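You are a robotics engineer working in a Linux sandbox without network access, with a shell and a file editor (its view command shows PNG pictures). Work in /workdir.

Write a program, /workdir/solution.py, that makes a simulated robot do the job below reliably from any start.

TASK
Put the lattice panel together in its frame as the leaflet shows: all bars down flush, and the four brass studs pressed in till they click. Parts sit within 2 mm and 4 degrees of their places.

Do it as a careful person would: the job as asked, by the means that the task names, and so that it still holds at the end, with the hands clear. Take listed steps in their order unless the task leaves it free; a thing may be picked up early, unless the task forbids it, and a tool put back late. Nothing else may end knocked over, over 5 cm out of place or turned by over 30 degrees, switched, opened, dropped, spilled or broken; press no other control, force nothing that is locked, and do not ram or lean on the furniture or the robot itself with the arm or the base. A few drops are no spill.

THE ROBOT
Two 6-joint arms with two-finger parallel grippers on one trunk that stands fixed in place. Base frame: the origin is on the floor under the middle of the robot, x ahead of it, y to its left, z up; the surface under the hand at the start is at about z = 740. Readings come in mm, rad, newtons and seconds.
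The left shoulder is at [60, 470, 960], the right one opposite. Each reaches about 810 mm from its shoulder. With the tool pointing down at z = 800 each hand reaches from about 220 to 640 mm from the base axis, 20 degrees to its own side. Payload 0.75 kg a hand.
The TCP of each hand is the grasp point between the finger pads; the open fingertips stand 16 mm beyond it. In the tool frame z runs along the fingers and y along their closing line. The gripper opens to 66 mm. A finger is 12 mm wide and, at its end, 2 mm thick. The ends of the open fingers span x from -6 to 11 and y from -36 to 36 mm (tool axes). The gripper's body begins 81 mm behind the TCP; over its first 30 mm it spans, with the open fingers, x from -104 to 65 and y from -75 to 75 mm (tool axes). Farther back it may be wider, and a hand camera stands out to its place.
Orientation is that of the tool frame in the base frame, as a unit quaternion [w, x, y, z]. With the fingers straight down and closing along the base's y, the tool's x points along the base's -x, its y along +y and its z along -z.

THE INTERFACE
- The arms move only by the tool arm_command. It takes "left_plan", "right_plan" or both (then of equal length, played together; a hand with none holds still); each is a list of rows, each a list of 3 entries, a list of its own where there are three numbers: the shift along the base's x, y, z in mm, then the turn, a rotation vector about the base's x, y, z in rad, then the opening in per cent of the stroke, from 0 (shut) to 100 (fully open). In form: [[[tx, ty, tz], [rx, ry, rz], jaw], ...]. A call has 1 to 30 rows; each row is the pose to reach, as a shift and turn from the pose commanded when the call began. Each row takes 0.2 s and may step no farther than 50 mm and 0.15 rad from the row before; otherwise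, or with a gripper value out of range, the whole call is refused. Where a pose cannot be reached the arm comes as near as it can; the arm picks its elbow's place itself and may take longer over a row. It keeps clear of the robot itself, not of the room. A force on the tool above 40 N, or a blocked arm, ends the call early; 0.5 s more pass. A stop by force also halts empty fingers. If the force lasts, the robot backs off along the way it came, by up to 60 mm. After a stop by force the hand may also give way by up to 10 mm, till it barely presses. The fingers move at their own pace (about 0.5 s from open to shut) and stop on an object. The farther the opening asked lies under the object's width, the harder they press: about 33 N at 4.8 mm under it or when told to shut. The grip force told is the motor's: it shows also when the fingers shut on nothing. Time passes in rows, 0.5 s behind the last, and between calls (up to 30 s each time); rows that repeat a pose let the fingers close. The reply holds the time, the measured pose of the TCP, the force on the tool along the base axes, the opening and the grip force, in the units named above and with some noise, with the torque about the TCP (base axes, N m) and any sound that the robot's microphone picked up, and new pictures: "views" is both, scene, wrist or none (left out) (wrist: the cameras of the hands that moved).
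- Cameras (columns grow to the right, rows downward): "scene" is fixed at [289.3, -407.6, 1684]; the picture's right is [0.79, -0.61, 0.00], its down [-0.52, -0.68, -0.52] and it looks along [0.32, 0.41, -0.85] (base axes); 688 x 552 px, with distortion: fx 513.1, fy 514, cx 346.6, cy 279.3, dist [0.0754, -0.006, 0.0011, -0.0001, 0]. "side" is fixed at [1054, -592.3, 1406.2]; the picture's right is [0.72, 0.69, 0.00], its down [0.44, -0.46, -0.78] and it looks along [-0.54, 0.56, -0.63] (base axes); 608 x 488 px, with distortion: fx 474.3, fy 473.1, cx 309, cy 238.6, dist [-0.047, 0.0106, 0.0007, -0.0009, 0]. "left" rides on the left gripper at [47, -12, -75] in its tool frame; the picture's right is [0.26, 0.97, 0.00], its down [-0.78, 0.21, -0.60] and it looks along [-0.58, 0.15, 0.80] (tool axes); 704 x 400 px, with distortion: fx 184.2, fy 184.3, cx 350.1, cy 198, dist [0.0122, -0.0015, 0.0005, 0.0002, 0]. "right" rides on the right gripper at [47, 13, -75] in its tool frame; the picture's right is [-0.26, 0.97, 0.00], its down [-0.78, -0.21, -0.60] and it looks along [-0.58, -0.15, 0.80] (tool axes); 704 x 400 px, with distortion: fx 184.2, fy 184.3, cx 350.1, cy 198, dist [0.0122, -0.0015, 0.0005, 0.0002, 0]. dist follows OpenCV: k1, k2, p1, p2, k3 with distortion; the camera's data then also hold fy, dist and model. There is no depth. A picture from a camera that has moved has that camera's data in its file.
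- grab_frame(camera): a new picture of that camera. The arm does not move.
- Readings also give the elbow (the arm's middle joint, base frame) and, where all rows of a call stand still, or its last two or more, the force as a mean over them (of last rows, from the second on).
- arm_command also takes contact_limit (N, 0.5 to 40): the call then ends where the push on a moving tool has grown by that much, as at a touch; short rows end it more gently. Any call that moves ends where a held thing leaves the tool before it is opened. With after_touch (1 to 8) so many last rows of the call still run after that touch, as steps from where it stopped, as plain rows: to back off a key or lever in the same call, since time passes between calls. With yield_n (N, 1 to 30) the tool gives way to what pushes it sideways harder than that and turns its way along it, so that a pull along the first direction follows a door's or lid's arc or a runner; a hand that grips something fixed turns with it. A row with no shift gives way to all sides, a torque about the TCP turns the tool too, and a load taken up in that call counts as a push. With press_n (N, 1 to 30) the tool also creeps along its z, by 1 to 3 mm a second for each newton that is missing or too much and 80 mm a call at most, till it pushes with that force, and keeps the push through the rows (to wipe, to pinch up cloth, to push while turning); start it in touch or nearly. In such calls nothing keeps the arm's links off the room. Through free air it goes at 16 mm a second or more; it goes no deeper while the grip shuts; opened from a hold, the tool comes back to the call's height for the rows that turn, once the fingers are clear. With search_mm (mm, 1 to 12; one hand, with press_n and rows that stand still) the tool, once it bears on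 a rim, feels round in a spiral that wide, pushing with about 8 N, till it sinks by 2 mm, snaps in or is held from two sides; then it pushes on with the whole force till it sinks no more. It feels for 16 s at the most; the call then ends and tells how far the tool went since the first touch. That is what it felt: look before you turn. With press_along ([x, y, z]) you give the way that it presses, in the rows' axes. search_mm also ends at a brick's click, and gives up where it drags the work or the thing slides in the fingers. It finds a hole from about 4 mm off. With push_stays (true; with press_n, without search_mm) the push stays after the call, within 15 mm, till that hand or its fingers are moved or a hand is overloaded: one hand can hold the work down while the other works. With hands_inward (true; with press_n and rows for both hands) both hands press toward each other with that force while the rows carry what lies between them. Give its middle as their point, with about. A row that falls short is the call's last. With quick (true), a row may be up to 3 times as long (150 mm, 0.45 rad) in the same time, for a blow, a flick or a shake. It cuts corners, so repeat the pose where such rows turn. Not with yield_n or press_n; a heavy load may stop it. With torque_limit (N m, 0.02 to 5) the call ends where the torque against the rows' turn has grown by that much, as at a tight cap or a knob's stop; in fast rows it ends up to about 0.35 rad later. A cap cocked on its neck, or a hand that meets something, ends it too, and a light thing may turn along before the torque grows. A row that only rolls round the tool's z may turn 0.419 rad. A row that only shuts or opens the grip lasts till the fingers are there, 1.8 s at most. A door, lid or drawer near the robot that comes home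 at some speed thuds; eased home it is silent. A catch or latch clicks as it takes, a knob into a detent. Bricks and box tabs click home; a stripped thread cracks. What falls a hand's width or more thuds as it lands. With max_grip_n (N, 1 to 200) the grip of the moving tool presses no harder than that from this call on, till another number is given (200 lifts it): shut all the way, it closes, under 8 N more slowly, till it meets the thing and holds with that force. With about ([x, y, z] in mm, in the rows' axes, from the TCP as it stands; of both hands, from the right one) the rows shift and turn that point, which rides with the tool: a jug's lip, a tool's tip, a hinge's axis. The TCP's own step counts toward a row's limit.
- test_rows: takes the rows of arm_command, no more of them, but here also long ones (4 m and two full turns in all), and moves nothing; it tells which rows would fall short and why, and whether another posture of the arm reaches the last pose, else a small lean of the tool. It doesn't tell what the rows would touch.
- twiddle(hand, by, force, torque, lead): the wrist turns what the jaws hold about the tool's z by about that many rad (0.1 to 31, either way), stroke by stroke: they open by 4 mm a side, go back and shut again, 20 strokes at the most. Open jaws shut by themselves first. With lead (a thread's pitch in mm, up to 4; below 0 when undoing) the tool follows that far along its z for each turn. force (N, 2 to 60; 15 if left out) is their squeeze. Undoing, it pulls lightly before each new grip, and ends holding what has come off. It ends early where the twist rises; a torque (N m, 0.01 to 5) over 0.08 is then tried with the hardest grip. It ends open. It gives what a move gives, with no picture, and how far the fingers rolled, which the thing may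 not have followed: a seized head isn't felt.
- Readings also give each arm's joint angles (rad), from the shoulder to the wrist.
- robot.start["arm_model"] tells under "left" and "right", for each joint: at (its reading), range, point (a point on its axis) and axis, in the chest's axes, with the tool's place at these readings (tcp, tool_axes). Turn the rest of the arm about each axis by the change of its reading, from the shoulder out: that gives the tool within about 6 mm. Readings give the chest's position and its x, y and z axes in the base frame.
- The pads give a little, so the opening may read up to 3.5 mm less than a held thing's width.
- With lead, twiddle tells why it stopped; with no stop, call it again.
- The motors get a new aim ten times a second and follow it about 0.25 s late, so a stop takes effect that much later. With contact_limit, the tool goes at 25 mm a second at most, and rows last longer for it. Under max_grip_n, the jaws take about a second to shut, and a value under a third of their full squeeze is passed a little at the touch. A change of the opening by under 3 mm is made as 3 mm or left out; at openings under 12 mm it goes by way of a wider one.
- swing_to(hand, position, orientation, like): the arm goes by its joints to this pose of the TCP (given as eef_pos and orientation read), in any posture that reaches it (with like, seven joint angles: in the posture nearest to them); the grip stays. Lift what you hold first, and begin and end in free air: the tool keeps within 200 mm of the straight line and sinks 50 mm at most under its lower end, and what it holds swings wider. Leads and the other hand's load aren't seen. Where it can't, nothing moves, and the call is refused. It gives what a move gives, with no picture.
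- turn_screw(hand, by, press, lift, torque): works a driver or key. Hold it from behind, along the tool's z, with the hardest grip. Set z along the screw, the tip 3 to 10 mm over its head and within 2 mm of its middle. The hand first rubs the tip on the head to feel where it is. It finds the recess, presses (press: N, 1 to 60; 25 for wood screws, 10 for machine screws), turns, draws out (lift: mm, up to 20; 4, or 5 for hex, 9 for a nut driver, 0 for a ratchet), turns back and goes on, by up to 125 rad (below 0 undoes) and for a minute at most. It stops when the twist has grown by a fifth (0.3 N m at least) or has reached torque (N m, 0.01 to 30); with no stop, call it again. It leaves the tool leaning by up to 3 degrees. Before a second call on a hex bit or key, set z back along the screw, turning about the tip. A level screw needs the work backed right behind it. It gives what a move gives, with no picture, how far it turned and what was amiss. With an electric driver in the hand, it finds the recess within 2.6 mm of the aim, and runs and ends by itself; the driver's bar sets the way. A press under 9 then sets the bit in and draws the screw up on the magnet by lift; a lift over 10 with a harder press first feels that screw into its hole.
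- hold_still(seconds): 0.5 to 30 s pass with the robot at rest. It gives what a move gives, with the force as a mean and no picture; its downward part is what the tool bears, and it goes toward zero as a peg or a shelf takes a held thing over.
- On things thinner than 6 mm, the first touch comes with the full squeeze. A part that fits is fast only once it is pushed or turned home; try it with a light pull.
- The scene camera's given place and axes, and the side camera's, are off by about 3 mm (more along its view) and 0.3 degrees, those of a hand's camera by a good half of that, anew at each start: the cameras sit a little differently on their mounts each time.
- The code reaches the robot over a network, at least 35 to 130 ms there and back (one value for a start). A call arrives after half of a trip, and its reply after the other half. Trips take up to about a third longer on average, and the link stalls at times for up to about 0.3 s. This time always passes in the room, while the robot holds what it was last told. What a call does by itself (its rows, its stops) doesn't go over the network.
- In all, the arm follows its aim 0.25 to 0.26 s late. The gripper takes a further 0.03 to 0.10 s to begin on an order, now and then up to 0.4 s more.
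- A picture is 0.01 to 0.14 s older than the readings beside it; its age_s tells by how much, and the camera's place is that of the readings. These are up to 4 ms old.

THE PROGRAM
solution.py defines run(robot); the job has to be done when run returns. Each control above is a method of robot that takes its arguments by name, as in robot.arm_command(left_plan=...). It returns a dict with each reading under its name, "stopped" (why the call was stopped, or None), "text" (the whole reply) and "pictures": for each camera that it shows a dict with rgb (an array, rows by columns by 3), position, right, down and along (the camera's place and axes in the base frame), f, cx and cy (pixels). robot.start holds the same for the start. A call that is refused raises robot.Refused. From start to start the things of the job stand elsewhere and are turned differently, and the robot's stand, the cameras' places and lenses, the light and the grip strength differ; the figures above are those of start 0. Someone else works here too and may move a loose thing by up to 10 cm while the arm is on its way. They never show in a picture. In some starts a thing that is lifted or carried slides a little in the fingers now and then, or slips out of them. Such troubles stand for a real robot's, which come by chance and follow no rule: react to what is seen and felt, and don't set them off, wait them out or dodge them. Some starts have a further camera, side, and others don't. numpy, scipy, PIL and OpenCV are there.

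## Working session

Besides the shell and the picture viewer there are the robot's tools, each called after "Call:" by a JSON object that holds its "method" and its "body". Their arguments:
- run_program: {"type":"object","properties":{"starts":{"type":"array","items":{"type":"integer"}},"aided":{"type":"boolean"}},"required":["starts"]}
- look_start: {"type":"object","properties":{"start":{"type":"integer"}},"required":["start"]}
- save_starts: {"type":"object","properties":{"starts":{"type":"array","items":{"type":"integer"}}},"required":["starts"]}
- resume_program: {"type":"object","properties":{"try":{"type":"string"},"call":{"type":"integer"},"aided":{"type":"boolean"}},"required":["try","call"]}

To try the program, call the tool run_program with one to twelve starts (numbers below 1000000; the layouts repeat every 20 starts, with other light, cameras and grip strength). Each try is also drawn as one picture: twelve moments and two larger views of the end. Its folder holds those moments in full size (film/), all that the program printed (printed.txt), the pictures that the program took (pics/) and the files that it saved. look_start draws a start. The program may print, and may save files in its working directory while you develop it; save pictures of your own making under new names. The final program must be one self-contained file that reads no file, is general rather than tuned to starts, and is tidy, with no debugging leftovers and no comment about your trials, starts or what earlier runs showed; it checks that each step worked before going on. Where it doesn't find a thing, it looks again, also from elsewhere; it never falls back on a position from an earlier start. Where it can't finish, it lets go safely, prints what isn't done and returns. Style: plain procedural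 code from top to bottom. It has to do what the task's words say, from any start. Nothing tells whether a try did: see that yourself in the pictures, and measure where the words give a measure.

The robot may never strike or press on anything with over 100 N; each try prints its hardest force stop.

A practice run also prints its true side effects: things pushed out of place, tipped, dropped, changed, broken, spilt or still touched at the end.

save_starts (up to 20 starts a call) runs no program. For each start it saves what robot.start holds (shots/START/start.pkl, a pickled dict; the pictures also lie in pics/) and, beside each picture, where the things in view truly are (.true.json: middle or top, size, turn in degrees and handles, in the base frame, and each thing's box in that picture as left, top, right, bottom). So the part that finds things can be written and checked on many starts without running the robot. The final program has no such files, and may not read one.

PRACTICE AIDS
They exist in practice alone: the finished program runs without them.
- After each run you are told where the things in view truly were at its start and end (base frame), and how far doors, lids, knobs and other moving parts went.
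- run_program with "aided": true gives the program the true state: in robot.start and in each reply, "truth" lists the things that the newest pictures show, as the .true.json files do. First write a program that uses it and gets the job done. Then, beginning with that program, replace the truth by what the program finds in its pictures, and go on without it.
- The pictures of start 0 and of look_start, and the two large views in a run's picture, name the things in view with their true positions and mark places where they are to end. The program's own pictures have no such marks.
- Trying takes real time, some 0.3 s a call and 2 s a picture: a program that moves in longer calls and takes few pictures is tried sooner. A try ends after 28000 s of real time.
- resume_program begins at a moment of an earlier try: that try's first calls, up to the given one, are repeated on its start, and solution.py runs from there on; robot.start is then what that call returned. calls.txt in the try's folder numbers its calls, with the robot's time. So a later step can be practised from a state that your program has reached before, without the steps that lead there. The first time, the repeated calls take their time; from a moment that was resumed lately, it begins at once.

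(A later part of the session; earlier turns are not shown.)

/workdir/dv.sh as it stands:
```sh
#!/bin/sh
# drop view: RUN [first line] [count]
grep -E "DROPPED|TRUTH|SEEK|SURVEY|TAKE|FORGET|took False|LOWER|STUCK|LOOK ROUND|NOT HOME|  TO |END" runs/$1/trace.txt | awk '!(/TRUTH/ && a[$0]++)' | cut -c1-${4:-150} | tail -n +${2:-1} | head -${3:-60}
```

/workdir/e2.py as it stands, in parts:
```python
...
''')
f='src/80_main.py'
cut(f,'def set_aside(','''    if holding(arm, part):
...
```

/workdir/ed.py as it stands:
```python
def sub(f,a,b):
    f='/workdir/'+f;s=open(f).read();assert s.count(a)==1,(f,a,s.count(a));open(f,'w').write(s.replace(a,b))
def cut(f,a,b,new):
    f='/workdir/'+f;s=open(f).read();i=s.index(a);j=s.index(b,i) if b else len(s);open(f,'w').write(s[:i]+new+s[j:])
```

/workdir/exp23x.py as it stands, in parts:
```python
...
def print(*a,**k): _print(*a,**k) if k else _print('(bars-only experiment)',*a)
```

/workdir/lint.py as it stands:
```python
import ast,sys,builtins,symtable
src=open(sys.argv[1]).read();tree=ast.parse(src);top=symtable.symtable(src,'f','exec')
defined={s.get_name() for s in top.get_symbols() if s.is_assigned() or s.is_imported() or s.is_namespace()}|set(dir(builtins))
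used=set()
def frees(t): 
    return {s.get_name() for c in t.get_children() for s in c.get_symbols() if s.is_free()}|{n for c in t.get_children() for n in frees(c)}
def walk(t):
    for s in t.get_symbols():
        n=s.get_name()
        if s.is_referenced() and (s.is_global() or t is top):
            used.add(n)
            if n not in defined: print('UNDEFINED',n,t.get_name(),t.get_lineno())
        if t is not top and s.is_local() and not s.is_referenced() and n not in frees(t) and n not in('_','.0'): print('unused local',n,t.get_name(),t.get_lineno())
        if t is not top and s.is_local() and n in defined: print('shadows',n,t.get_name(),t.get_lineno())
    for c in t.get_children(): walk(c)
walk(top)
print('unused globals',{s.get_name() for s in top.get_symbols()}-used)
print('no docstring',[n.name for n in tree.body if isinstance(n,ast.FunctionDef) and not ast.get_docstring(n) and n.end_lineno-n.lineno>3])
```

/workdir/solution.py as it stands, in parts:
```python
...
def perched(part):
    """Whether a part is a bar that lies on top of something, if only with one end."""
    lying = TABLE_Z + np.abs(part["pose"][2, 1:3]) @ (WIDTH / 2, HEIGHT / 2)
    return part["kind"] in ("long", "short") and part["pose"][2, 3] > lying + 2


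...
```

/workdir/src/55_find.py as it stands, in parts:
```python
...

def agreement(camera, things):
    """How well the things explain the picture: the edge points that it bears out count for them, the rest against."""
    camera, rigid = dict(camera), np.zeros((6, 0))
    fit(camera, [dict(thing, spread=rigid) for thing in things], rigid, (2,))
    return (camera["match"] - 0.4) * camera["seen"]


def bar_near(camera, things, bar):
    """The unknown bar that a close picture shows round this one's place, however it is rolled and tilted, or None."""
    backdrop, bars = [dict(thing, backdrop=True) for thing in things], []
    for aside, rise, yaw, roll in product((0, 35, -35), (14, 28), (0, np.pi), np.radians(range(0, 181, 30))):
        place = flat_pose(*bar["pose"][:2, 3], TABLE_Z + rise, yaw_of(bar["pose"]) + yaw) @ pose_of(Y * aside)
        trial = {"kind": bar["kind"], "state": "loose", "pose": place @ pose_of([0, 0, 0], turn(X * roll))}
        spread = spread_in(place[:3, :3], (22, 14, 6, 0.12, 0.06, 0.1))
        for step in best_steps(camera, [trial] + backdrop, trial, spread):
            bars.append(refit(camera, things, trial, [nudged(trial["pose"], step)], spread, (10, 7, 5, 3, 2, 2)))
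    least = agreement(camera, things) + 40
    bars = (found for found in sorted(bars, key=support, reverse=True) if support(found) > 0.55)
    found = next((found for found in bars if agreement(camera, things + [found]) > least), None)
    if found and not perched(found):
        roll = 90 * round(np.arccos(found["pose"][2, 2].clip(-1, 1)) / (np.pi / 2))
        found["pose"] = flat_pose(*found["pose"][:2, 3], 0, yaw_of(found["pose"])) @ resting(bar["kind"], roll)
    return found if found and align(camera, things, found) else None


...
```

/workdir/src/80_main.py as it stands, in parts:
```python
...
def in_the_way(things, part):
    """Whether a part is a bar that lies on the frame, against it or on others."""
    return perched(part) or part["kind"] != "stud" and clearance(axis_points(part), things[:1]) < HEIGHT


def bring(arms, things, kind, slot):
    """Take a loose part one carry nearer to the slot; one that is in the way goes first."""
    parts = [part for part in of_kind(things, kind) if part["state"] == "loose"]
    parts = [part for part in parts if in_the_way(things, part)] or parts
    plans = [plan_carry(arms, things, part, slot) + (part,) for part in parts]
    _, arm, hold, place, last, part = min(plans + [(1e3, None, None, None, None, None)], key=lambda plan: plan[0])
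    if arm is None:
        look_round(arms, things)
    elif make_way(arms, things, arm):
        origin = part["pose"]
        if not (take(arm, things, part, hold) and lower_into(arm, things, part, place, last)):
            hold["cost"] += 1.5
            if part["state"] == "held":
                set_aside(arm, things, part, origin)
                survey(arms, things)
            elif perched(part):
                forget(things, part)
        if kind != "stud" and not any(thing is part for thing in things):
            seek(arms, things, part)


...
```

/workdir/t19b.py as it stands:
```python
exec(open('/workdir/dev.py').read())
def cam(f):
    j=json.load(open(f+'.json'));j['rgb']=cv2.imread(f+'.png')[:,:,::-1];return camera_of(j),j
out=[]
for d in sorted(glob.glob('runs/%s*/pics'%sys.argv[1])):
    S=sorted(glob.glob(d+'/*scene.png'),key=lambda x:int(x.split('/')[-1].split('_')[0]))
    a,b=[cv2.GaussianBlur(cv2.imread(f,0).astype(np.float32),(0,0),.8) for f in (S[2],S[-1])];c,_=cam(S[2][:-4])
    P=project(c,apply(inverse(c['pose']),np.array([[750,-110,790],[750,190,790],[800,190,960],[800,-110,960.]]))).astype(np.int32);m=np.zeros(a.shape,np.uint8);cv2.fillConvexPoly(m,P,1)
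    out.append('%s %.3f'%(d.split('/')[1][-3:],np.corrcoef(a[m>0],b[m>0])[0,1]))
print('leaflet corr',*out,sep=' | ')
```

```bash
cd /workdir; sed -i 's/def agreement(camera/def evidence(camera/; s/least = agreement(/least = evidence(/; s/if agreement(camera, things + /if evidence(camera, things + /' src/55_find.py; grep -n "agreement\|evidence" src/*.py; ./dv.sh 048_start126 1 140 170 | grep -v "  TO \|SEEK left" | cut -c1-140 | head -90
```

```text
src/20_vision.py:140:    agreement = np.einsum("nsj,nj->ns", change, edges["step"]) / size / wanted
src/20_vision.py:141:    score = ((agreement - 0.3) / 0.5).clip(0, 1) * (size / (0.45 * wanted)).clip(0, 1) ** 2
src/55_find.py:229:def evidence(camera, things):
src/55_find.py:245:    least = evidence(camera, things) + 40
src/55_find.py:247:    found = next((found for found in bars if evidence(camera, things + [found]) > least), None)
SURVEY call 2 - 5 missing [0, 0, 0] gone  new fr(559,36,-90) ho(577,-382,0) st(499,-382,0) st(551,-382,0) st(603,-382,0) st(655,-382,0) sh(3
LOOK ROUND 5
TAKE call 20 t 63 long [ 662.7 -186.8  752. ] right k=2 L=25 w=14 head -5 lean 25 roll 0 strain 0.1
  FORGET lo(663,-187,175)
  took False 25.0
SEEK call 22 lo(663,-187,175)
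  SEEK FOUND lo(735,-192,175) z 752.0 m0.90/279
TAKE call 26 t 106 long [ 621.4 -234.1  752. ] right k=-2 L=25 w=14 head 1 lean 25 roll 0 strain 0.7
DROPPED share 1.00 at [497.   34.5 805.1] yaw 90
  LOWER FAILED call 40 0.0
  FORGET lo(497,35,90 Z803 PITCH -0 ROLL -0 m0.76)
SURVEY call 45 - 46 missing [0, 0, 0] gone  new lo(497,35,-90)
SEEK call 46 lo(497,35,90 Z803 PITCH -0 ROLL -0 m0.76)
TAKE call 51 t 157 long [ 733.9 -192.4  752. ] right k=2 L=40 w=14 head -5 lean 40 roll 0 strain 0.1
DROPPED share 1.00 at [535.8  35.9 803.2] yaw -90
  LOWER FAILED call 66 0.0
  FORGET lo(537,37,-90 Z805 PITCH 0 ROLL -0 m0.76)
  TRUTH long teak bar [555.0, 40.0, 759.0] yaw 91.0 tilt 2 [742.0, 777.0]
SURVEY call 71 - 72 missing [0, 0, 0] gone  new lo(547,43,93)
SEEK call 72 lo(537,37,-90 Z805 PITCH 0 ROLL -0 m0.76)
TAKE call 74 t 195 long [546.6  42.5 752. ] left k=1 L=30 w=14 head -87 lean 30 roll 0 strain 0.1
  took False 25.0
SURVEY call 80 - 81 missing [0, 0, 0] gone lo(537,200,92) new lo(547,42,93)
TAKE call 81 t 219 long [546.6  42.3 752. ] left k=2 L=20 w=14 head -87 lean 20 roll 0 strain 0.1
  took False 25.0
SURVEY call 87 - 88 missing [0, 0, 0] gone lo(540,118,92) new lo(547,42,93)
TAKE call 88 t 242 long [546.6  42.3 752. ] left k=1 L=35 w=14 head -87 lean 35 roll 0 strain 0.2
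  took False 25.0
SURVEY call 90 - 92 missing [0, 0, 0] gone lo(540,115,92) new lo(547,42,93)
TAKE call 92 t 262 long [546.5  42.3 752. ] left k=2 L=15 w=14 head -87 lean 15 roll 0 strain 0.3
  took False 25.0
SURVEY call 94 - 96 missing [0, 0, 0] gone lo(544,-20,92) new lo(547,42,93)
TAKE call 96 t 280 long [546.6  42.2 752. ] left k=2 L=30 w=14 head -87 lean 30 roll 0 strain 0.2
  took False 25.0
SURVEY call 100 - 102 missing [0, 0, 0] gone lo(540,117,92) new lo(547,42,93)
TAKE call 102 t 304 long [546.5  42.3 752. ] left k=2 L=35 w=14 head -87 lean 35 roll 0 strain 0.2
  took False 25.0
SURVEY call 104 - 106 missing [0, 0, 0] gone lo(546,-67,92) new lo(547,42,93)
TAKE call 106 t 324 long [546.6  42.3 752. ] left k=1 L=30 w=14 head -87 lean 30 roll 0 strain 0.1
  FORGET lo(540,116,92)
  took False 25.0
SEEK call 110 lo(540,116,92)
  SEEK FOUND lo(542,36,91 Z759 PITCH -2 ROLL -3 m0.77) z 759.2 m0.77/310
  FORGET lo(542,36,92 Z759 PITCH -2 ROLL -3 m0.95)
SEEK call 117 lo(542,36,92 Z759 PITCH -2 ROLL -3 m0.95)
  SEEK FOUND lo(542,36,-88 Z759 PITCH 2 ROLL 3 m0.89) z 759.5 m0.89/352
  NOT HOME
TAKE call 122 t 429 long [542.3  35.6 759.5] left k=-1 L=30 w=14 head -88 lean 32 roll 3 strain 0.2
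TAKE call 152 t 482 long [ 587.8 -272.3  752. ] right k=0 L=20 w=14 head 1 lean 20 roll 0 strain 0.0
DROPPED share 0.25 at [ 530.5 -206.   802.4] yaw 18
  LOWER FAILED call 165 0.0
  FORGET lo(512,-166,28 Z808 PITCH -0 ROLL -0 m0.75)
SURVEY call 170 - 171 missing [0, 0, 0] gone  new lo(530,-205,17)
SEEK call 171 lo(512,-166,28 Z808 PITCH -0 ROLL -0 m0.75)
TAKE call 173 t 513 long [ 530.2 -204.5  752. ] right k=0 L=15 w=14 head 17 lean 15 roll 0 strain 0.0
TAKE call 192 t 554 long [380.6 -15.1 752. ] left k=1 L=35 w=28 head 0 lean 35 roll 0 strain 0.3
TAKE call 218 t 606 long [ 558.7 -311.2  752. ] right k=0 L=15 w=14 head -1 lean 15 roll 0 strain 0.0
TAKE call 236 t 637 long [380.9 -65.1 752. ] left k=2 L=35 w=28 head 0 lean 35 roll 0 strain 0.3
TAKE call 263 t 689 short [524.8 328.1 752. ] left k=2 L=25 w=14 head -95 lean 25 roll 0 strain 0.4
TAKE call 287 t 736 short [463.6 345.9 752. ] left k=2 L=10 w=14 head -84 lean 10 roll 0 strain 0.2
DROPPED share 0.89 at [559.   79.3 806.8] yaw 172
  LOWER FAILED call 301 0.0
  FORGET sh(560,57,-180 Z814 PITCH -0 ROLL 0 m0.99)
  TRUTH short ash bar [571.0, 85.0, 775.0] yaw -7.0 tilt 1 [763.0, 787.0]
SURVEY call 306 - 307 missing [0, 0, 0] gone  new sh(559,79,173 Z776 PITCH 0 ROLL 0 m0.67)
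SEEK call 307 sh(560,57,-180 Z814 PITCH -0 ROLL 0 m0.99)
TAKE call 309 t 766 short [559.1  79.2 776. ] left k=2 L=15 w=14 head -7 lean 15 roll 0 strain 0.1
TAKE call 334 t 820 short [575.5 393.5 752. ] left k=2 L=15 w=14 head -86 lean 15 roll 0 strain 0.3
DROPPED share 0.25 at [585.4 309.2 804.2] yaw 112
  LOWER FAILED call 347 0.0
  FORGET sh(595,264,125 Z801 PITCH 1 ROLL 0 m0.90)
  TRUTH short ash bar [582.0, 309.0, 747.0] yaw -63.0 tilt 90 [740.0, 754.0]
SURVEY call 352 - 353 missing [0, 0, 0] gone  new sh(568,303,-63 Z747 PITCH 0 ROLL 90 m0.95)
SEEK call 353 sh(595,264,125 Z801 PITCH 1 ROLL 0 m0.90)
TAKE call 355 t 846 short [567.7 303.  747. ] left k=0 L=60 w=28 head 27 lean 30 roll 0 strain 0.2
  FORGET sh(380,35,90 Z754 PITCH 0 ROLL 20 m0.00)
SEEK call 373 sh(380,35,90 Z754 PITCH 0 ROLL 20 m0.00)
  SEEK FOUND sh(376,33,-90) z 752.0 m0.87/188
TAKE call 379 t 931 short [375.7  32.6 752. ] left k=-2 L=10 w=14 head -90 lean 10 roll 0 strain 0.1
  took False 25.2
TAKE call 393 t 950 short [376.   32.6 752. ] left k=-2 L=15 w=14 head -90 lean 15 roll 0 strain 0.1
TAKE call 419 t 998 short [356.  306.6 752. ] left k=-2 L=15 w=14 head 68 lean 15 roll 0 strain 0.6
TAKE call 449 t 1051 short [631.3 351.3 752. ] left k=0 L=15 w=14 head -89 lean 15 roll 15 strain 0.2
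DROPPED share 0.43 at [530.3 244.2 799.8] yaw 90
  LOWER FAILED call 467 0.0
  FORGET sh(500,207,90 Z797 PITCH 0 ROLL -7 m0.83)
  TRUTH short ash bar [540.0, 247.0, 769.0] yaw -75.0 tilt 10 [738.0, 800.0]
SURVEY call 473 - 474 missing [0, 0, 0] gone  new sh(529,230,106 Z771 PITCH -9 ROLL -1 m0.68)
SEEK call 474 sh(500,207,90 Z797 PITCH 0 ROLL -7 m0.83)
TAKE call 476 t 1087 short [529.  230.5 771.2] left k=2 L=40 w=14 head -74 lean 49 roll 1 strain 0.5
```

```bash
cd /workdir; python3 - <<'E'
from ed import *
sub('src/80_main.py','            elif perched(part):','            elif in_the_way(things, part):')
sub('src/80_main.py','''    """Take a loose part one carry nearer to the slot; one that is in the way goes first."""''','''    """Take a loose part one carry nearer to the slot; one that is in the way goes first. A lost bar is sought."""''')
E
cp -r src bak/src_049; cat src/[0-8]*.py > solution.py; python3 lint.py solution.py | grep -v "unused local\|shadows kind"; awk 'length>120{print FILENAME": "FNR}' solution.py; python3 -c "import solution"; md5sum solution.py
```

```text
shadows out frame_shape 139
shadows out turning_holds 867
unused globals {'turning_holds', 'run'}
no docstring []
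c44762deb0bc69f4e9a9a68ece22b7b8  solution.py
```

Call:
{"method": "run_program", "body": {"starts": [164,165,166,167,168,169,170,171,172,173,174,175]}}

```text
start 164: the program ran to its end; ended at 1057 s after 594 calls; force stops 0; side effects: none; picture: runs/049_start164/film.png
truly, at the start (base frame, mm): long teak bar middle [611.0, -187.0, 752.0], turned 2.0 degrees; long teak bar middle [582.0, -228.0, 752.0], turned 0.0 degrees; long teak bar middle [624.0, -277.0, 752.0], turned -1.0 degrees; long teak bar middle [595.0, -321.0, 752.0], turned -2.0 degrees; short ash bar middle [427.0, 374.0, 752.0], turned -80.0 degrees; short ash bar middle [491.0, 385.0, 752.0], turned -91.0 degrees; short ash bar middle [554.0, 401.0, 752.0], turned -82.0 degrees; short ash bar middle [619.0, 363.0, 752.0], turned -91.0 degrees; short ash bar middle [656.0, 364.0, 752.0], turned -91.0 degrees; short ash bar middle [726.0, 386.0, 752.0], turned -81.0 degrees; brass stud middle [509.0, -380.0, 758.0], turned -90.0 degrees; brass stud middle [561.0, -380.0, 758.0], turned -90.0 degrees; brass stud middle [613.0, -380.0, 758.0], turned -90.0 degrees; brass stud middle [665.0, -380.0, 758.0], turned -90.0 degrees; tool tray middle [395.0, -700.0, 757.0], turned -90.0 degrees; pocket level middle [467.0, -700.0, 760.0], turned -87.0 degrees
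truly, at the end (base frame, mm): long teak bar middle [509.0, 40.0, 752.0], turned 90.0 degrees; long teak bar middle [634.0, 40.0, 752.0], turned 90.0 degrees; long teak bar middle [593.0, 40.0, 752.0], turned 90.0 degrees; long teak bar middle [550.0, 40.0, 752.0], turned 90.0 degrees; short ash bar middle [572.0, 145.0, 752.0], turned 180.0 degrees; short ash bar middle [572.0, 103.0, 752.0], turned 0.0 degrees; short ash bar middle [572.0, 61.0, 752.0], turned 0.0 degrees; short ash bar middle [572.0, 19.0, 752.0], turned 0.0 degrees; short ash bar middle [572.0, -23.0, 752.0], turned -180.0 degrees; short ash bar middle [572.0, -65.0, 752.0], turned -180.0 degrees; brass stud middle [460.0, -114.0, 764.0], turned -12.0 degrees; brass stud middle [682.0, 193.0, 764.0], turned -55.0 degrees; brass stud middle [460.0, 192.0, 764.0], turned 14.0 degrees; brass stud middle [682.0, -113.0, 764.0], turned -29.0 degrees
Done: all bars are flush and the four studs have clicked.

start 165: the program ran to its end; ended at 1159 s after 601 calls; force stops 0; side effects: none; picture: runs/049_start165/film.png
truly, at the start (base frame, mm): long teak bar middle [577.0, -180.0, 752.0], turned 1.0 degrees; long teak bar middle [590.0, -223.0, 752.0], turned -1.0 degrees; long teak bar middle [477.0, -272.0, 752.0], turned -4.0 degrees; long teak bar middle [648.0, -321.0, 752.0], turned 2.0 degrees; short ash bar middle [363.0, 343.0, 752.0], turned -65.0 degrees; short ash bar middle [488.0, 355.0, 752.0], turned -97.0 degrees; short ash bar middle [546.0, 381.0, 752.0], turned -96.0 degrees; short ash bar middle [623.0, 415.0, 752.0], turned -89.0 degrees; short ash bar middle [656.0, 364.0, 752.0], turned -91.0 degrees; short ash bar middle [709.0, 424.0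, 752.0], turned -89.0 degrees; brass stud middle [509.0, -380.0, 758.0], turned -90.0 degrees; brass stud middle [561.0, -380.0, 758.0], turned -90.0 degrees; brass stud middle [613.0, -380.0, 758.0], turned -90.0 degrees; brass stud middle [665.0, -380.0, 758.0], turned -90.0 degrees; lattice frame middle [572.0, 40.0, 752.0], turned -90.0 degrees
truly, at the end (base frame, mm): long teak bar middle [509.0, 40.0, 752.0], turned 90.0 degrees; long teak bar middle [635.0, 40.0, 752.0], turned 90.0 degrees; long teak bar middle [551.0, 40.0, 752.0], turned 90.0 degrees; long teak bar middle [593.0, 40.0, 752.0], turned 90.0 degrees; short ash bar middle [572.0, 145.0, 752.0], turned 180.0 degrees; short ash bar middle [572.0, 103.0, 752.0], turned 0.0 degrees; short ash bar middle [572.0, 61.0, 752.0], turned 0.0 degrees; short ash bar middle [572.0, 19.0, 752.0], turned 0.0 degrees; short ash bar middle [572.0, -23.0, 752.0], turned 180.0 degrees; short ash bar middle [571.0, -65.0, 752.0], turned 180.0 degrees; brass stud middle [460.0, -112.0, 764.0], turned -16.0 degrees; brass stud middle [682.0, -114.0, 764.0], turned -30.0 degrees; brass stud middle [462.0, 194.0, 764.0], turned -75.0 degrees; brass stud middle [684.0, 192.0, 764.0], turned 14.0 degrees
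Done: all bars are flush and the four studs have clicked.

start 166: the program ran to its end; ended at 1102 s after 574 calls; force stops 0; side effects: none; picture: runs/049_start166/film.png
truly, at the start (base frame, mm): long teak bar middle [674.0, -183.0, 752.0], turned -5.0 degrees; long teak bar middle [632.0, -231.0, 752.0], turned 1.0 degrees; long teak bar middle [598.0, -269.0, 752.0], turned 0.0 degrees; long teak bar middle [568.0, -308.0, 752.0], turned -1.0 degrees; short ash bar middle [370.0, 310.0, 752.0], turned -112.0 degrees; short ash bar middle [477.0, 351.0, 752.0], turned -84.0 degrees; short ash bar middle [539.0, 332.0, 752.0], turned -96.0 degrees; short ash bar middle [589.0, 398.0, 752.0], turned -87.0 degrees; short ash bar middle [645.0, 354.0, 752.0], turned -89.0 degrees; short ash bar middle [686.0, 354.0, 752.0], turned -85.0 degrees; brass stud middle [509.0, -380.0, 758.0], turned -90.0 degrees; brass stud middle [561.0, -380.0, 758.0], turned -90.0 degrees; brass stud middle [613.0, -380.0, 758.0], turned -90.0 degrees; brass stud middle [665.0, -380.0, 758.0], turned -90.0 degrees; lattice frame middle [572.0, 40.0, 752.0], turned -90.0 degrees
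truly, at the end (base frame, mm): long teak bar middle [509.0, 40.0, 752.0], turned 90.0 degrees; long teak bar middle [592.0, 40.0, 752.0], turned 90.0 degrees; long teak bar middle [634.0, 40.0, 752.0], turned 90.0 degrees; long teak bar middle [550.0, 40.0, 752.0], turned 90.0 degrees; short ash bar middle [571.0, 145.0, 752.0], turned 0.0 degrees; short ash bar middle [571.0, 61.0, 752.0], turned 0.0 degrees; short ash bar middle [571.0, 19.0, 752.0], turned 0.0 degrees; short ash bar middle [571.0, 103.0, 752.0], turned 0.0 degrees; short ash bar middle [571.0, -23.0, 752.0], turned -180.0 degrees; short ash bar middle [572.0, -65.0, 752.0], turned -180.0 degrees; brass stud middle [460.0, -112.0, 764.0], turned -14.0 degrees; brass stud middle [682.0, 194.0, 764.0], turned 1.0 degrees; brass stud middle [460.0, 194.0, 764.0], turned -91.0 degrees; brass stud middle [682.0, -112.0, 764.0], turned -105.0 degrees
Done: all bars are flush and the four studs have clicked.

start 167: the program ran to its end; ended at 986 s after 541 calls; force stops 0; side effects: none; picture: runs/049_start167/film.png
truly, at the start (base frame, mm): long teak bar middle [638.0, -182.0, 752.0], turned 0.0 degrees; long teak bar middle [605.0, -237.0, 752.0], turned 2.0 degrees; long teak bar middle [625.0, -278.0, 752.0], turned 3.0 degrees; long teak bar middle [603.0, -325.0, 752.0], turned -3.0 degrees; short ash bar middle [368.0, 316.0, 752.0], turned -91.0 degrees; short ash bar middle [483.0, 405.0, 752.0], turned -81.0 degrees; short ash bar middle [576.0, 371.0, 752.0], turned -91.0 degrees; short ash bar middle [615.0, 356.0, 752.0], turned -86.0 degrees; short ash bar middle [659.0, 387.0, 752.0], turned -90.0 degrees; short ash bar middle [701.0, 405.0, 752.0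], turned -92.0 degrees; brass stud middle [509.0, -380.0, 758.0], turned -90.0 degrees; brass stud middle [561.0, -380.0, 758.0], turned -90.0 degrees; brass stud middle [613.0, -380.0, 758.0], turned -90.0 degrees; brass stud middle [665.0, -380.0, 758.0], turned -90.0 degrees; tool tray middle [395.0, -700.0, 757.0], turned -90.0 degrees; pocket level middle [467.0, -700.0, 760.0], turned -87.0 degrees
truly, at the end (base frame, mm): long teak bar middle [509.0, 40.0, 752.0], turned 90.0 degrees; long teak bar middle [551.0, 40.0, 752.0], turned 90.0 degrees; long teak bar middle [635.0, 41.0, 752.0], turned 90.0 degrees; long teak bar middle [593.0, 41.0, 752.0], turned 90.0 degrees; short ash bar middle [571.0, 145.0, 752.0], turned -180.0 degrees; short ash bar middle [572.0, 19.0, 752.0], turned 0.0 degrees; short ash bar middle [572.0, 61.0, 752.0], turned -180.0 degrees; short ash bar middle [572.0, 103.0, 752.0], turned 0.0 degrees; short ash bar middle [572.0, -23.0, 752.0], turned -180.0 degrees; short ash bar middle [572.0, -65.0, 752.0], turned -180.0 degrees; brass stud middle [461.0, -113.0, 764.0], turned -107.0 degrees; brass stud middle [683.0, -112.0, 764.0], turned -153.0 degrees; brass stud middle [682.0, 194.0, 764.0], turned 3.0 degrees; brass stud middle [460.0, 193.0, 764.0], turned -89.0 degrees
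Done: all bars are flush and the four studs have clicked.

start 168: the program ran to its end; ended at 1144 s after 644 calls; force stops 0; side effects: none; picture: runs/049_start168/film.png
truly, at the start (base frame, mm): long teak bar middle [597.0, -187.0, 752.0], turned -1.0 degrees; long teak bar middle [590.0, -231.0, 752.0], turned 0.0 degrees; long teak bar middle [587.0, -278.0, 752.0], turned 2.0 degrees; long teak bar middle [564.0, -332.0, 752.0], turned -1.0 degrees; short ash bar middle [388.0, 359.0, 752.0], turned -105.0 degrees; short ash bar middle [482.0, 397.0, 752.0], turned -82.0 degrees; short ash bar middle [551.0, 391.0, 752.0], turned -78.0 degrees; short ash bar middle [620.0, 382.0, 752.0], turned -92.0 degrees; short ash bar middle [665.0, 367.0, 752.0], turned -90.0 degrees; short ash bar middle [703.0, 367.0, 752.0], turned -92.0 degrees; brass stud middle [509.0, -380.0, 758.0], turned -90.0 degrees; brass stud middle [561.0, -380.0, 758.0], turned -90.0 degrees; brass stud middle [613.0, -380.0, 758.0], turned -90.0 degrees; brass stud middle [665.0, -380.0, 758.0], turned -90.0 degrees; lattice frame middle [572.0, 40.0, 752.0], turned -90.0 degrees
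truly, at the end (base frame, mm): long teak bar middle [510.0, 40.0, 752.0], turned 90.0 degrees; long teak bar middle [552.0, 40.0, 752.0], turned 90.0 degrees; long teak bar middle [636.0, 40.0, 752.0], turned 90.0 degrees; long teak bar middle [594.0, 40.0, 752.0], turned 90.0 degrees; short ash bar middle [573.0, 145.0, 752.0], turned 0.0 degrees; short ash bar middle [573.0, 103.0, 752.0], turned 0.0 degrees; short ash bar middle [573.0, 19.0, 752.0], turned 0.0 degrees; short ash bar middle [573.0, 61.0, 752.0], turned 0.0 degrees; short ash bar middle [573.0, -23.0, 752.0], turned 180.0 degrees; short ash bar middle [573.0, -65.0, 752.0], turned 180.0 degrees; brass stud middle [462.0, -113.0, 764.0], turned -16.0 degrees; brass stud middle [684.0, -113.0, 764.0], turned -140.0 degrees; brass stud middle [684.0, 193.0, 764.0], turned -1.0 degrees; brass stud middle [462.0, 193.0, 764.0], turned 14.0 degrees
Done: all bars are flush and the four studs have clicked.

start 169: the program ran to its end; ended at 1163 s after 621 calls; force stops 0; side effects: none; picture: runs/049_start169/film.png
truly, at the start (base frame, mm): long teak bar middle [619.0, -172.0, 752.0], turned 2.0 degrees; long teak bar middle [611.0, -232.0, 752.0], turned 2.0 degrees; long teak bar middle [575.0, -276.0, 752.0], turned 1.0 degrees; long teak bar middle [617.0, -322.0, 752.0], turned -4.0 degrees; short ash bar middle [354.0, 349.0, 752.0], turned -73.0 degrees; short ash bar middle [474.0, 406.0, 752.0], turned -105.0 degrees; short ash bar middle [557.0, 334.0, 752.0], turned -97.0 degrees; short ash bar middle [612.0, 360.0, 752.0], turned -90.0 degrees; short ash bar middle [647.0, 371.0, 752.0], turned -91.0 degrees; short ash bar middle [696.0, 430.0, 752.0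], turned -89.0 degrees; brass stud middle [509.0, -380.0, 758.0], turned -90.0 degrees; brass stud middle [561.0, -380.0, 758.0], turned -90.0 degrees; brass stud middle [613.0, -380.0, 758.0], turned -90.0 degrees; brass stud middle [665.0, -380.0, 758.0], turned -90.0 degrees; lattice frame middle [572.0, 40.0, 752.0], turned -90.0 degrees
truly, at the end (base frame, mm): long teak bar middle [509.0, 40.0, 752.0], turned 90.0 degrees; long teak bar middle [635.0, 40.0, 752.0], turned 90.0 degrees; long teak bar middle [593.0, 40.0, 752.0], turned 90.0 degrees; long teak bar middle [551.0, 40.0, 752.0], turned 90.0 degrees; short ash bar middle [572.0, 145.0, 752.0], turned -180.0 degrees; short ash bar middle [572.0, 103.0, 752.0], turned -180.0 degrees; short ash bar middle [572.0, 19.0, 752.0], turned 0.0 degrees; short ash bar middle [572.0, 61.0, 752.0], turned 0.0 degrees; short ash bar middle [572.0, -23.0, 752.0], turned -180.0 degrees; short ash bar middle [572.0, -65.0, 752.0], turned -180.0 degrees; brass stud middle [462.0, -113.0, 764.0], turned -92.0 degrees; brass stud middle [683.0, 193.0, 764.0], turned -14.0 degrees; brass stud middle [461.0, 193.0, 764.0], turned 15.0 degrees; brass stud middle [684.0, -113.0, 764.0], turned -108.0 degrees
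Done: all bars are flush and the four studs have clicked.

start 170: the program ran to its end; ended at 1017 s after 535 calls; force stops 0; side effects: none; picture: runs/049_start170/film.png
truly, at the start (base frame, mm): long teak bar middle [578.0, -183.0, 752.0], turned 3.0 degrees; long teak bar middle [596.0, -234.0, 752.0], turned -2.0 degrees; long teak bar middle [592.0, -278.0, 752.0], turned -2.0 degrees; long teak bar middle [482.0, -328.0, 752.0], turned -3.0 degrees; short ash bar middle [380.0, 331.0, 752.0], turned -102.0 degrees; short ash bar middle [482.0, 418.0, 752.0], turned -74.0 degrees; short ash bar middle [567.0, 373.0, 752.0], turned -91.0 degrees; short ash bar middle [608.0, 361.0, 752.0], turned -96.0 degrees; short ash bar middle [667.0, 373.0, 752.0], turned -88.0 degrees; short ash bar middle [740.0, 397.0, 752.0], turned -96.0 degrees; brass stud middle [509.0, -380.0, 758.0], turned -90.0 degrees; brass stud middle [561.0, -380.0, 758.0], turned -90.0 degrees; brass stud middle [613.0, -380.0, 758.0], turned -90.0 degrees; brass stud middle [665.0, -380.0, 758.0], turned -90.0 degrees; lattice frame middle [572.0, 40.0, 752.0], turned -90.0 degrees
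truly, at the end (base frame, mm): long teak bar middle [509.0, 40.0, 752.0], turned 90.0 degrees; long teak bar middle [551.0, 40.0, 752.0], turned 90.0 degrees; long teak bar middle [593.0, 40.0, 752.0], turned 90.0 degrees; long teak bar middle [635.0, 40.0, 752.0], turned 90.0 degrees; short ash bar middle [573.0, 145.0, 752.0], turned 0.0 degrees; short ash bar middle [572.0, 61.0, 752.0], turned 0.0 degrees; short ash bar middle [572.0, 19.0, 752.0], turned 0.0 degrees; short ash bar middle [572.0, 103.0, 752.0], turned 0.0 degrees; short ash bar middle [572.0, -23.0, 752.0], turned 180.0 degrees; short ash bar middle [572.0, -65.0, 752.0], turned 0.0 degrees; brass stud middle [461.0, -113.0, 764.0], turned -17.0 degrees; brass stud middle [462.0, 193.0, 764.0], turned 14.0 degrees; brass stud middle [683.0, -113.0, 764.0], turned -17.0 degrees; brass stud middle [684.0, 193.0, 764.0], turned 15.0 degrees
Done: all bars are flush and the four studs have clicked.

start 171: the program ran to its end; ended at 1252 s after 673 calls; force stops 0; side effects: none; picture: runs/049_start171/film.png
truly, at the start (base frame, mm): long teak bar middle [624.0, -188.0, 752.0], turned -3.0 degrees; long teak bar middle [588.0, -236.0, 752.0], turned -3.0 degrees; long teak bar middle [612.0, -274.0, 752.0], turned 0.0 degrees; long teak bar middle [502.0, -326.0, 752.0], turned 2.0 degrees; short ash bar middle [378.0, 309.0, 752.0], turned -114.0 degrees; short ash bar middle [491.0, 340.0, 752.0], turned -74.0 degrees; short ash bar middle [575.0, 343.0, 752.0], turned -89.0 degrees; short ash bar middle [613.0, 363.0, 752.0], turned -88.0 degrees; short ash bar middle [650.0, 349.0, 752.0], turned -91.0 degrees; short ash bar middle [709.0, 385.0, 752.0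], turned -80.0 degrees; brass stud middle [509.0, -380.0, 758.0], turned -90.0 degrees; brass stud middle [561.0, -380.0, 758.0], turned -90.0 degrees; brass stud middle [613.0, -380.0, 758.0], turned -90.0 degrees; brass stud middle [665.0, -380.0, 758.0], turned -90.0 degrees; lattice frame middle [572.0, 40.0, 752.0], turned -90.0 degrees
truly, at the end (base frame, mm): long teak bar middle [509.0, 40.0, 752.0], turned 90.0 degrees; long teak bar middle [551.0, 40.0, 752.0], turned 90.0 degrees; long teak bar middle [593.0, 40.0, 752.0], turned 90.0 degrees; long teak bar middle [635.0, 40.0, 752.0], turned 90.0 degrees; short ash bar middle [572.0, 145.0, 752.0], turned 0.0 degrees; short ash bar middle [572.0, 61.0, 752.0], turned 0.0 degrees; short ash bar middle [572.0, 103.0, 752.0], turned 0.0 degrees; short ash bar middle [572.0, 19.0, 752.0], turned 0.0 degrees; short ash bar middle [572.0, -23.0, 752.0], turned -180.0 degrees; short ash bar middle [572.0, -65.0, 752.0], turned -180.0 degrees; brass stud middle [684.0, -112.0, 764.0], turned -134.0 degrees; brass stud middle [461.0, 193.0, 764.0], turned -104.0 degrees; brass stud middle [462.0, -113.0, 764.0], turned 31.0 degrees; brass stud middle [683.0, 194.0, 764.0], turned 16.0 degrees
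Done: all bars are flush and the four studs have clicked.

start 172: the program ran to its end; ended at 1124 s after 627 calls; force stops 0; side effects: none; picture: runs/049_start172/film.png
truly, at the start (base frame, mm): long teak bar middle [597.0, -175.0, 752.0], turned 3.0 degrees; long teak bar middle [590.0, -217.0, 752.0], turned 2.0 degrees; long teak bar middle [603.0, -277.0, 752.0], turned 3.0 degrees; long teak bar middle [593.0, -321.0, 752.0], turned -1.0 degrees; short ash bar middle [441.0, 394.0, 752.0], turned -93.0 degrees; short ash bar middle [500.0, 379.0, 752.0], turned -83.0 degrees; short ash bar middle [569.0, 339.0, 752.0], turned -85.0 degrees; short ash bar middle [610.0, 376.0, 752.0], turned -89.0 degrees; short ash bar middle [659.0, 357.0, 752.0], turned -94.0 degrees; short ash bar middle [706.0, 419.0, 752.0], turned -93.0 degrees; brass stud middle [509.0, -380.0, 758.0], turned -90.0 degrees; brass stud middle [561.0, -380.0, 758.0], turned -90.0 degrees; brass stud middle [613.0, -380.0, 758.0], turned -90.0 degrees; brass stud middle [665.0, -380.0, 758.0], turned -90.0 degrees; lattice frame middle [572.0, 40.0, 752.0], turned -90.0 degrees
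truly, at the end (base frame, mm): long teak bar middle [509.0, 39.0, 752.0], turned 90.0 degrees; long teak bar middle [551.0, 39.0, 752.0], turned 90.0 degrees; long teak bar middle [635.0, 39.0, 752.0], turned 90.0 degrees; long teak bar middle [593.0, 39.0, 752.0], turned 90.0 degrees; short ash bar middle [572.0, 144.0, 752.0], turned 180.0 degrees; short ash bar middle [572.0, 102.0, 752.0], turned 0.0 degrees; short ash bar middle [572.0, 60.0, 752.0], turned 0.0 degrees; short ash bar middle [572.0, 18.0, 752.0], turned 0.0 degrees; short ash bar middle [572.0, -24.0, 752.0], turned 180.0 degrees; short ash bar middle [572.0, -66.0, 752.0], turned 180.0 degrees; brass stud middle [461.0, -113.0, 764.0], turned -16.0 degrees; brass stud middle [683.0, -114.0, 764.0], turned -15.0 degrees; brass stud middle [461.0, 193.0, 764.0], turned 30.0 degrees; brass stud middle [683.0, 192.0, 764.0], turned -3.0 degrees
Done: all bars are flush and the four studs have clicked.

start 173: the program ran to its end; ended at 1213 s after 699 calls; force stops 0; side effects: none; picture: runs/049_start173/film.png
truly, at the start (base frame, mm): long teak bar middle [612.0, -179.0, 752.0], turned 0.0 degrees; long teak bar middle [582.0, -233.0, 752.0], turned -3.0 degrees; long teak bar middle [604.0, -277.0, 752.0], turned 1.0 degrees; long teak bar middle [558.0, -326.0, 752.0], turned -5.0 degrees; short ash bar middle [449.0, 370.0, 752.0], turned -87.0 degrees; short ash bar middle [513.0, 331.0, 752.0], turned -84.0 degrees; short ash bar middle [565.0, 399.0, 752.0], turned -88.0 degrees; short ash bar middle [616.0, 356.0, 752.0], turned -92.0 degrees; short ash bar middle [660.0, 354.0, 752.0], turned -89.0 degrees; short ash bar middle [701.0, 399.0, 752.0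], turned -91.0 degrees; brass stud middle [509.0, -380.0, 758.0], turned -90.0 degrees; brass stud middle [561.0, -380.0, 758.0], turned -90.0 degrees; brass stud middle [613.0, -380.0, 758.0], turned -90.0 degrees; brass stud middle [665.0, -380.0, 758.0], turned -90.0 degrees; lattice frame middle [572.0, 40.0, 752.0], turned -90.0 degrees
truly, at the end (base frame, mm): long teak bar middle [509.0, 40.0, 752.0], turned 90.0 degrees; long teak bar middle [551.0, 39.0, 752.0], turned 90.0 degrees; long teak bar middle [593.0, 39.0, 752.0], turned 90.0 degrees; long teak bar middle [635.0, 39.0, 752.0], turned 90.0 degrees; short ash bar middle [572.0, 145.0, 752.0], turned 0.0 degrees; short ash bar middle [572.0, 19.0, 752.0], turned 0.0 degrees; short ash bar middle [572.0, 103.0, 752.0], turned 0.0 degrees; short ash bar middle [572.0, 61.0, 752.0], turned 0.0 degrees; short ash bar middle [572.0, -23.0, 752.0], turned 180.0 degrees; short ash bar middle [571.0, -65.0, 752.0], turned 180.0 degrees; brass stud middle [460.0, -113.0, 764.0], turned -105.0 degrees; brass stud middle [461.0, 193.0, 764.0], turned -105.0 degrees; brass stud middle [682.0, -114.0, 764.0], turned -18.0 degrees; brass stud middle [683.0, 192.0, 764.0], turned 15.0 degrees
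Done: all bars are flush and the four studs have clicked.

start 174: the program ran to its end; ended at 1100 s after 598 calls; force stops 0; side effects: none; picture: runs/049_start174/film.png
truly, at the start (base frame, mm): long teak bar middle [558.0, -176.0, 752.0], turned 4.0 degrees; long teak bar middle [635.0, -238.0, 752.0], turned -1.0 degrees; long teak bar middle [610.0, -279.0, 752.0], turned -1.0 degrees; long teak bar middle [594.0, -329.0, 752.0], turned -1.0 degrees; short ash bar middle [348.0, 281.0, 752.0], turned -128.0 degrees; short ash bar middle [466.0, 352.0, 752.0], turned -82.0 degrees; short ash bar middle [542.0, 413.0, 752.0], turned -84.0 degrees; short ash bar middle [599.0, 422.0, 752.0], turned -83.0 degrees; short ash bar middle [660.0, 374.0, 752.0], turned -94.0 degrees; short ash bar middle [723.0, 389.0, 752.0], turned -77.0 degrees; brass stud middle [509.0, -380.0, 758.0], turned -90.0 degrees; brass stud middle [561.0, -380.0, 758.0], turned -90.0 degrees; brass stud middle [613.0, -380.0, 758.0], turned -90.0 degrees; brass stud middle [665.0, -380.0, 758.0], turned -90.0 degrees; lattice frame middle [572.0, 40.0, 752.0], turned -90.0 degrees
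truly, at the end (base frame, mm): long teak bar middle [551.0, 40.0, 752.0], turned 90.0 degrees; long teak bar middle [509.0, 40.0, 752.0], turned 90.0 degrees; long teak bar middle [593.0, 40.0, 752.0], turned 90.0 degrees; long teak bar middle [635.0, 40.0, 752.0], turned 90.0 degrees; short ash bar middle [572.0, 145.0, 752.0], turned 0.0 degrees; short ash bar middle [572.0, 61.0, 752.0], turned 0.0 degrees; short ash bar middle [572.0, 103.0, 752.0], turned 0.0 degrees; short ash bar middle [572.0, 19.0, 752.0], turned 0.0 degrees; short ash bar middle [572.0, -23.0, 752.0], turned -180.0 degrees; short ash bar middle [572.0, -65.0, 752.0], turned -180.0 degrees; brass stud middle [461.0, -113.0, 764.0], turned -73.0 degrees; brass stud middle [683.0, -112.0, 764.0], turned -149.0 degrees; brass stud middle [461.0, 193.0, 764.0], turned 47.0 degrees; brass stud middle [683.0, 194.0, 764.0], turned 0.0 degrees
Done: all bars are flush and the four studs have clicked.

start 175: the program ran to its end; ended at 1063 s after 570 calls; force stops 0; side effects: none; picture: runs/049_start175/film.png
truly, at the start (base frame, mm): long teak bar middle [679.0, -186.0, 752.0], turned -3.0 degrees; long teak bar middle [589.0, -235.0, 752.0], turned -2.0 degrees; long teak bar middle [612.0, -274.0, 752.0], turned 1.0 degrees; long teak bar middle [598.0, -328.0, 752.0], turned 2.0 degrees; short ash bar middle [382.0, 284.0, 752.0], turned -81.0 degrees; short ash bar middle [521.0, 402.0, 752.0], turned -97.0 degrees; short ash bar middle [571.0, 374.0, 752.0], turned -93.0 degrees; short ash bar middle [613.0, 365.0, 752.0], turned -86.0 degrees; short ash bar middle [658.0, 374.0, 752.0], turned -89.0 degrees; short ash bar middle [711.0, 399.0, 752.0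], turned -90.0 degrees; brass stud middle [509.0, -380.0, 758.0], turned -90.0 degrees; brass stud middle [561.0, -380.0, 758.0], turned -90.0 degrees; brass stud middle [613.0, -380.0, 758.0], turned -90.0 degrees; brass stud middle [665.0, -380.0, 758.0], turned -90.0 degrees; lattice frame middle [572.0, 40.0, 752.0], turned -90.0 degrees
truly, at the end (base frame, mm): long teak bar middle [509.0, 40.0, 752.0], turned 90.0 degrees; long teak bar middle [550.0, 40.0, 752.0], turned 90.0 degrees; long teak bar middle [634.0, 40.0, 752.0], turned 90.0 degrees; long teak bar middle [592.0, 40.0, 752.0], turned 90.0 degrees; short ash bar middle [571.0, 145.0, 752.0], turned -180.0 degrees; short ash bar middle [571.0, 19.0, 752.0], turned 0.0 degrees; short ash bar middle [571.0, 61.0, 752.0], turned -180.0 degrees; short ash bar middle [571.0, 103.0, 752.0], turned 0.0 degrees; short ash bar middle [571.0, -23.0, 752.0], turned 180.0 degrees; short ash bar middle [571.0, -65.0, 752.0], turned 180.0 degrees; brass stud middle [460.0, -113.0, 764.0], turned -90.0 degrees; brass stud middle [683.0, 193.0, 764.0], turned 3.0 degrees; brass stud middle [461.0, 193.0, 764.0], turned -92.0 degrees; brass stud middle [682.0, -113.0, 764.0], turned -105.0 degrees
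Done: all bars are flush and the four studs have clicked.
```

```bash
cd /workdir; python3 t19b.py 049; head -5 runs/049_start164/calls.txt | cut -c1-250; for r in runs/049*; do echo $r $(grep -ciE "left the tool|slip|thud|stopped|blocked" $r/calls.txt); done; ls runs/049_start164; ls runs/049_start164/pics | head -5; cut -d' ' -f2- runs/049*/calls.txt | sed 's/[-0-9.]\+/N/g' | cut -c1-110 | sort | uniq -c | sort -rn | head -20
```

```text
leaflet corr | 164 1.000 | 165 0.999 | 166 1.000 | 167 1.000 | 168 1.000 | 169 0.999 | 170 1.000 | 171 1.000 | 172 0.999 | 173 0.999 | 174 1.000 | 175 1.000
1 0.9 s swing_to
2 1.7 s swing_to
3 4.7 s arm_command
4 9.0 s arm_command
5 9.0 s grab_frame
runs/049_start164 0
runs/049_start165 0
runs/049_start166 0
runs/049_start167 0
runs/049_start168 0
runs/049_start169 0
runs/049_start170 0
runs/049_start171 0
runs/049_start172 0
runs/049_start173 0
runs/049_start174 0
runs/049_start175 0
calls.txt
film
film.png
pics
printed.txt
solution.py
000_left.json
000_left.png
000_right.json
000_right.png
000_scene.json
   5986 N s arm_command
   1262 N s grab_frame
     29 N s swing_to
```

View /workdir/runs/049_start173/film.png

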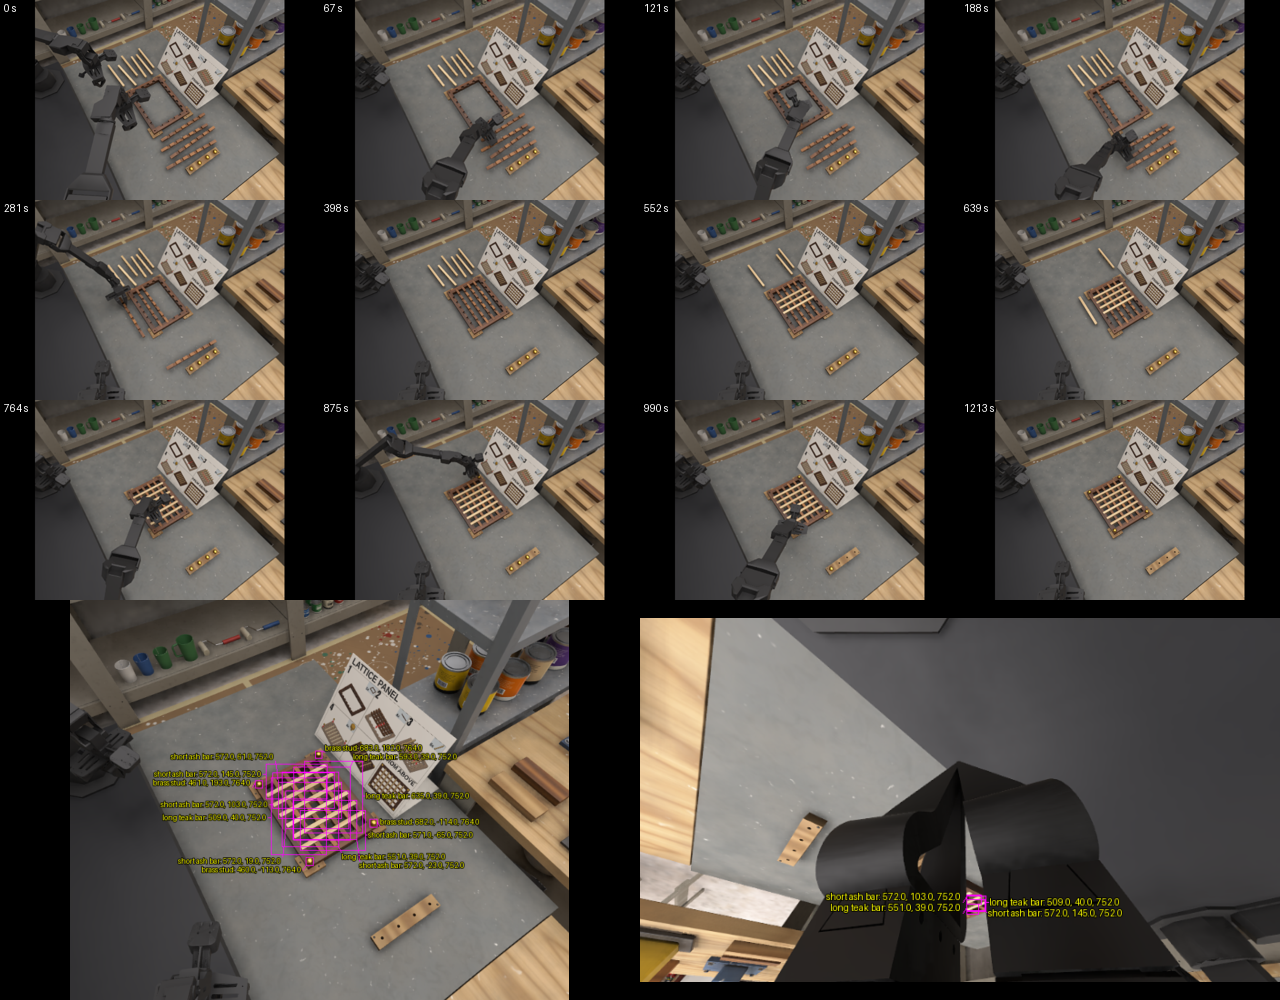

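```bash
cd /workdir; grep -n swing_to runs/049*/calls.txt | awk -F: '$2>2'; cat > t50.py <<'E'
import sys,glob,cv2,numpy as np,json
rows=[]
for d in sorted(glob.glob('/workdir/runs/%s_*'%sys.argv[1])):
    calls=[l.split() for l in open(d+'/calls.txt')]
    P=sorted((x for x in glob.glob(d+'/pics/*.png') if not x.split('/')[-1].startswith('000')),key=lambda x:int(x.split('/')[-1].split('_')[0]))
    grabs=[i for i,c in enumerate(calls) if c[-1]=='grab_frame']
    assert len(P)==len(grabs),(len(P),len(grabs))
    for i,c in enumerate(calls):
        if c[-1]=='swing_to' and i>1:
            bef=[p for p,g in zip(P,grabs) if g<i and 'scene' in p][-1:]
            aft=[p for p,g in zip(P,grabs) if g>i and 'scene' in p][:1]
            print(d[-3:],c,[p.split('/')[-1] for p in bef+aft])
            ims=[cv2.resize(cv2.imread(p)[90:520,130:560],None,fx=1.1,fy=1.1) for p in bef+aft]
            for im,t in zip(ims,('before','after')): cv2.putText(im,'%s call %s %s'%(d[-3:],c[0],t),(4,18),0,.6,(0,255,255),2)
            rows.append(np.hstack(ims))
while len(rows)%2: rows.append(rows[0]*0)
cv2.imwrite('v.png',np.vstack([np.hstack(rows[i:i+2]) for i in range(0,len(rows),2)]))
E
python3 t50.py 049
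```

```text
runs/049_start167/calls.txt:111:111 238.6 s swing_to
runs/049_start169/calls.txt:243:243 509.1 s swing_to
runs/049_start171/calls.txt:407:407 755.2 s swing_to
runs/049_start172/calls.txt:259:259 497.9 s swing_to
runs/049_start172/calls.txt:380:380 707.5 s swing_to
167 ['111', '238.6', 's', 'swing_to'] ['124_scene.png', '141_scene.png']
169 ['243', '509.1', 's', 'swing_to'] ['265_scene.png', '282_scene.png']
171 ['407', '755.2', 's', 'swing_to'] ['440_scene.png', '455_scene.png']
172 ['259', '497.9', 's', 'swing_to'] ['283_scene.png', '298_scene.png']
172 ['380', '707.5', 's', 'swing_to'] ['406_scene.png', '424_scene.png']
```

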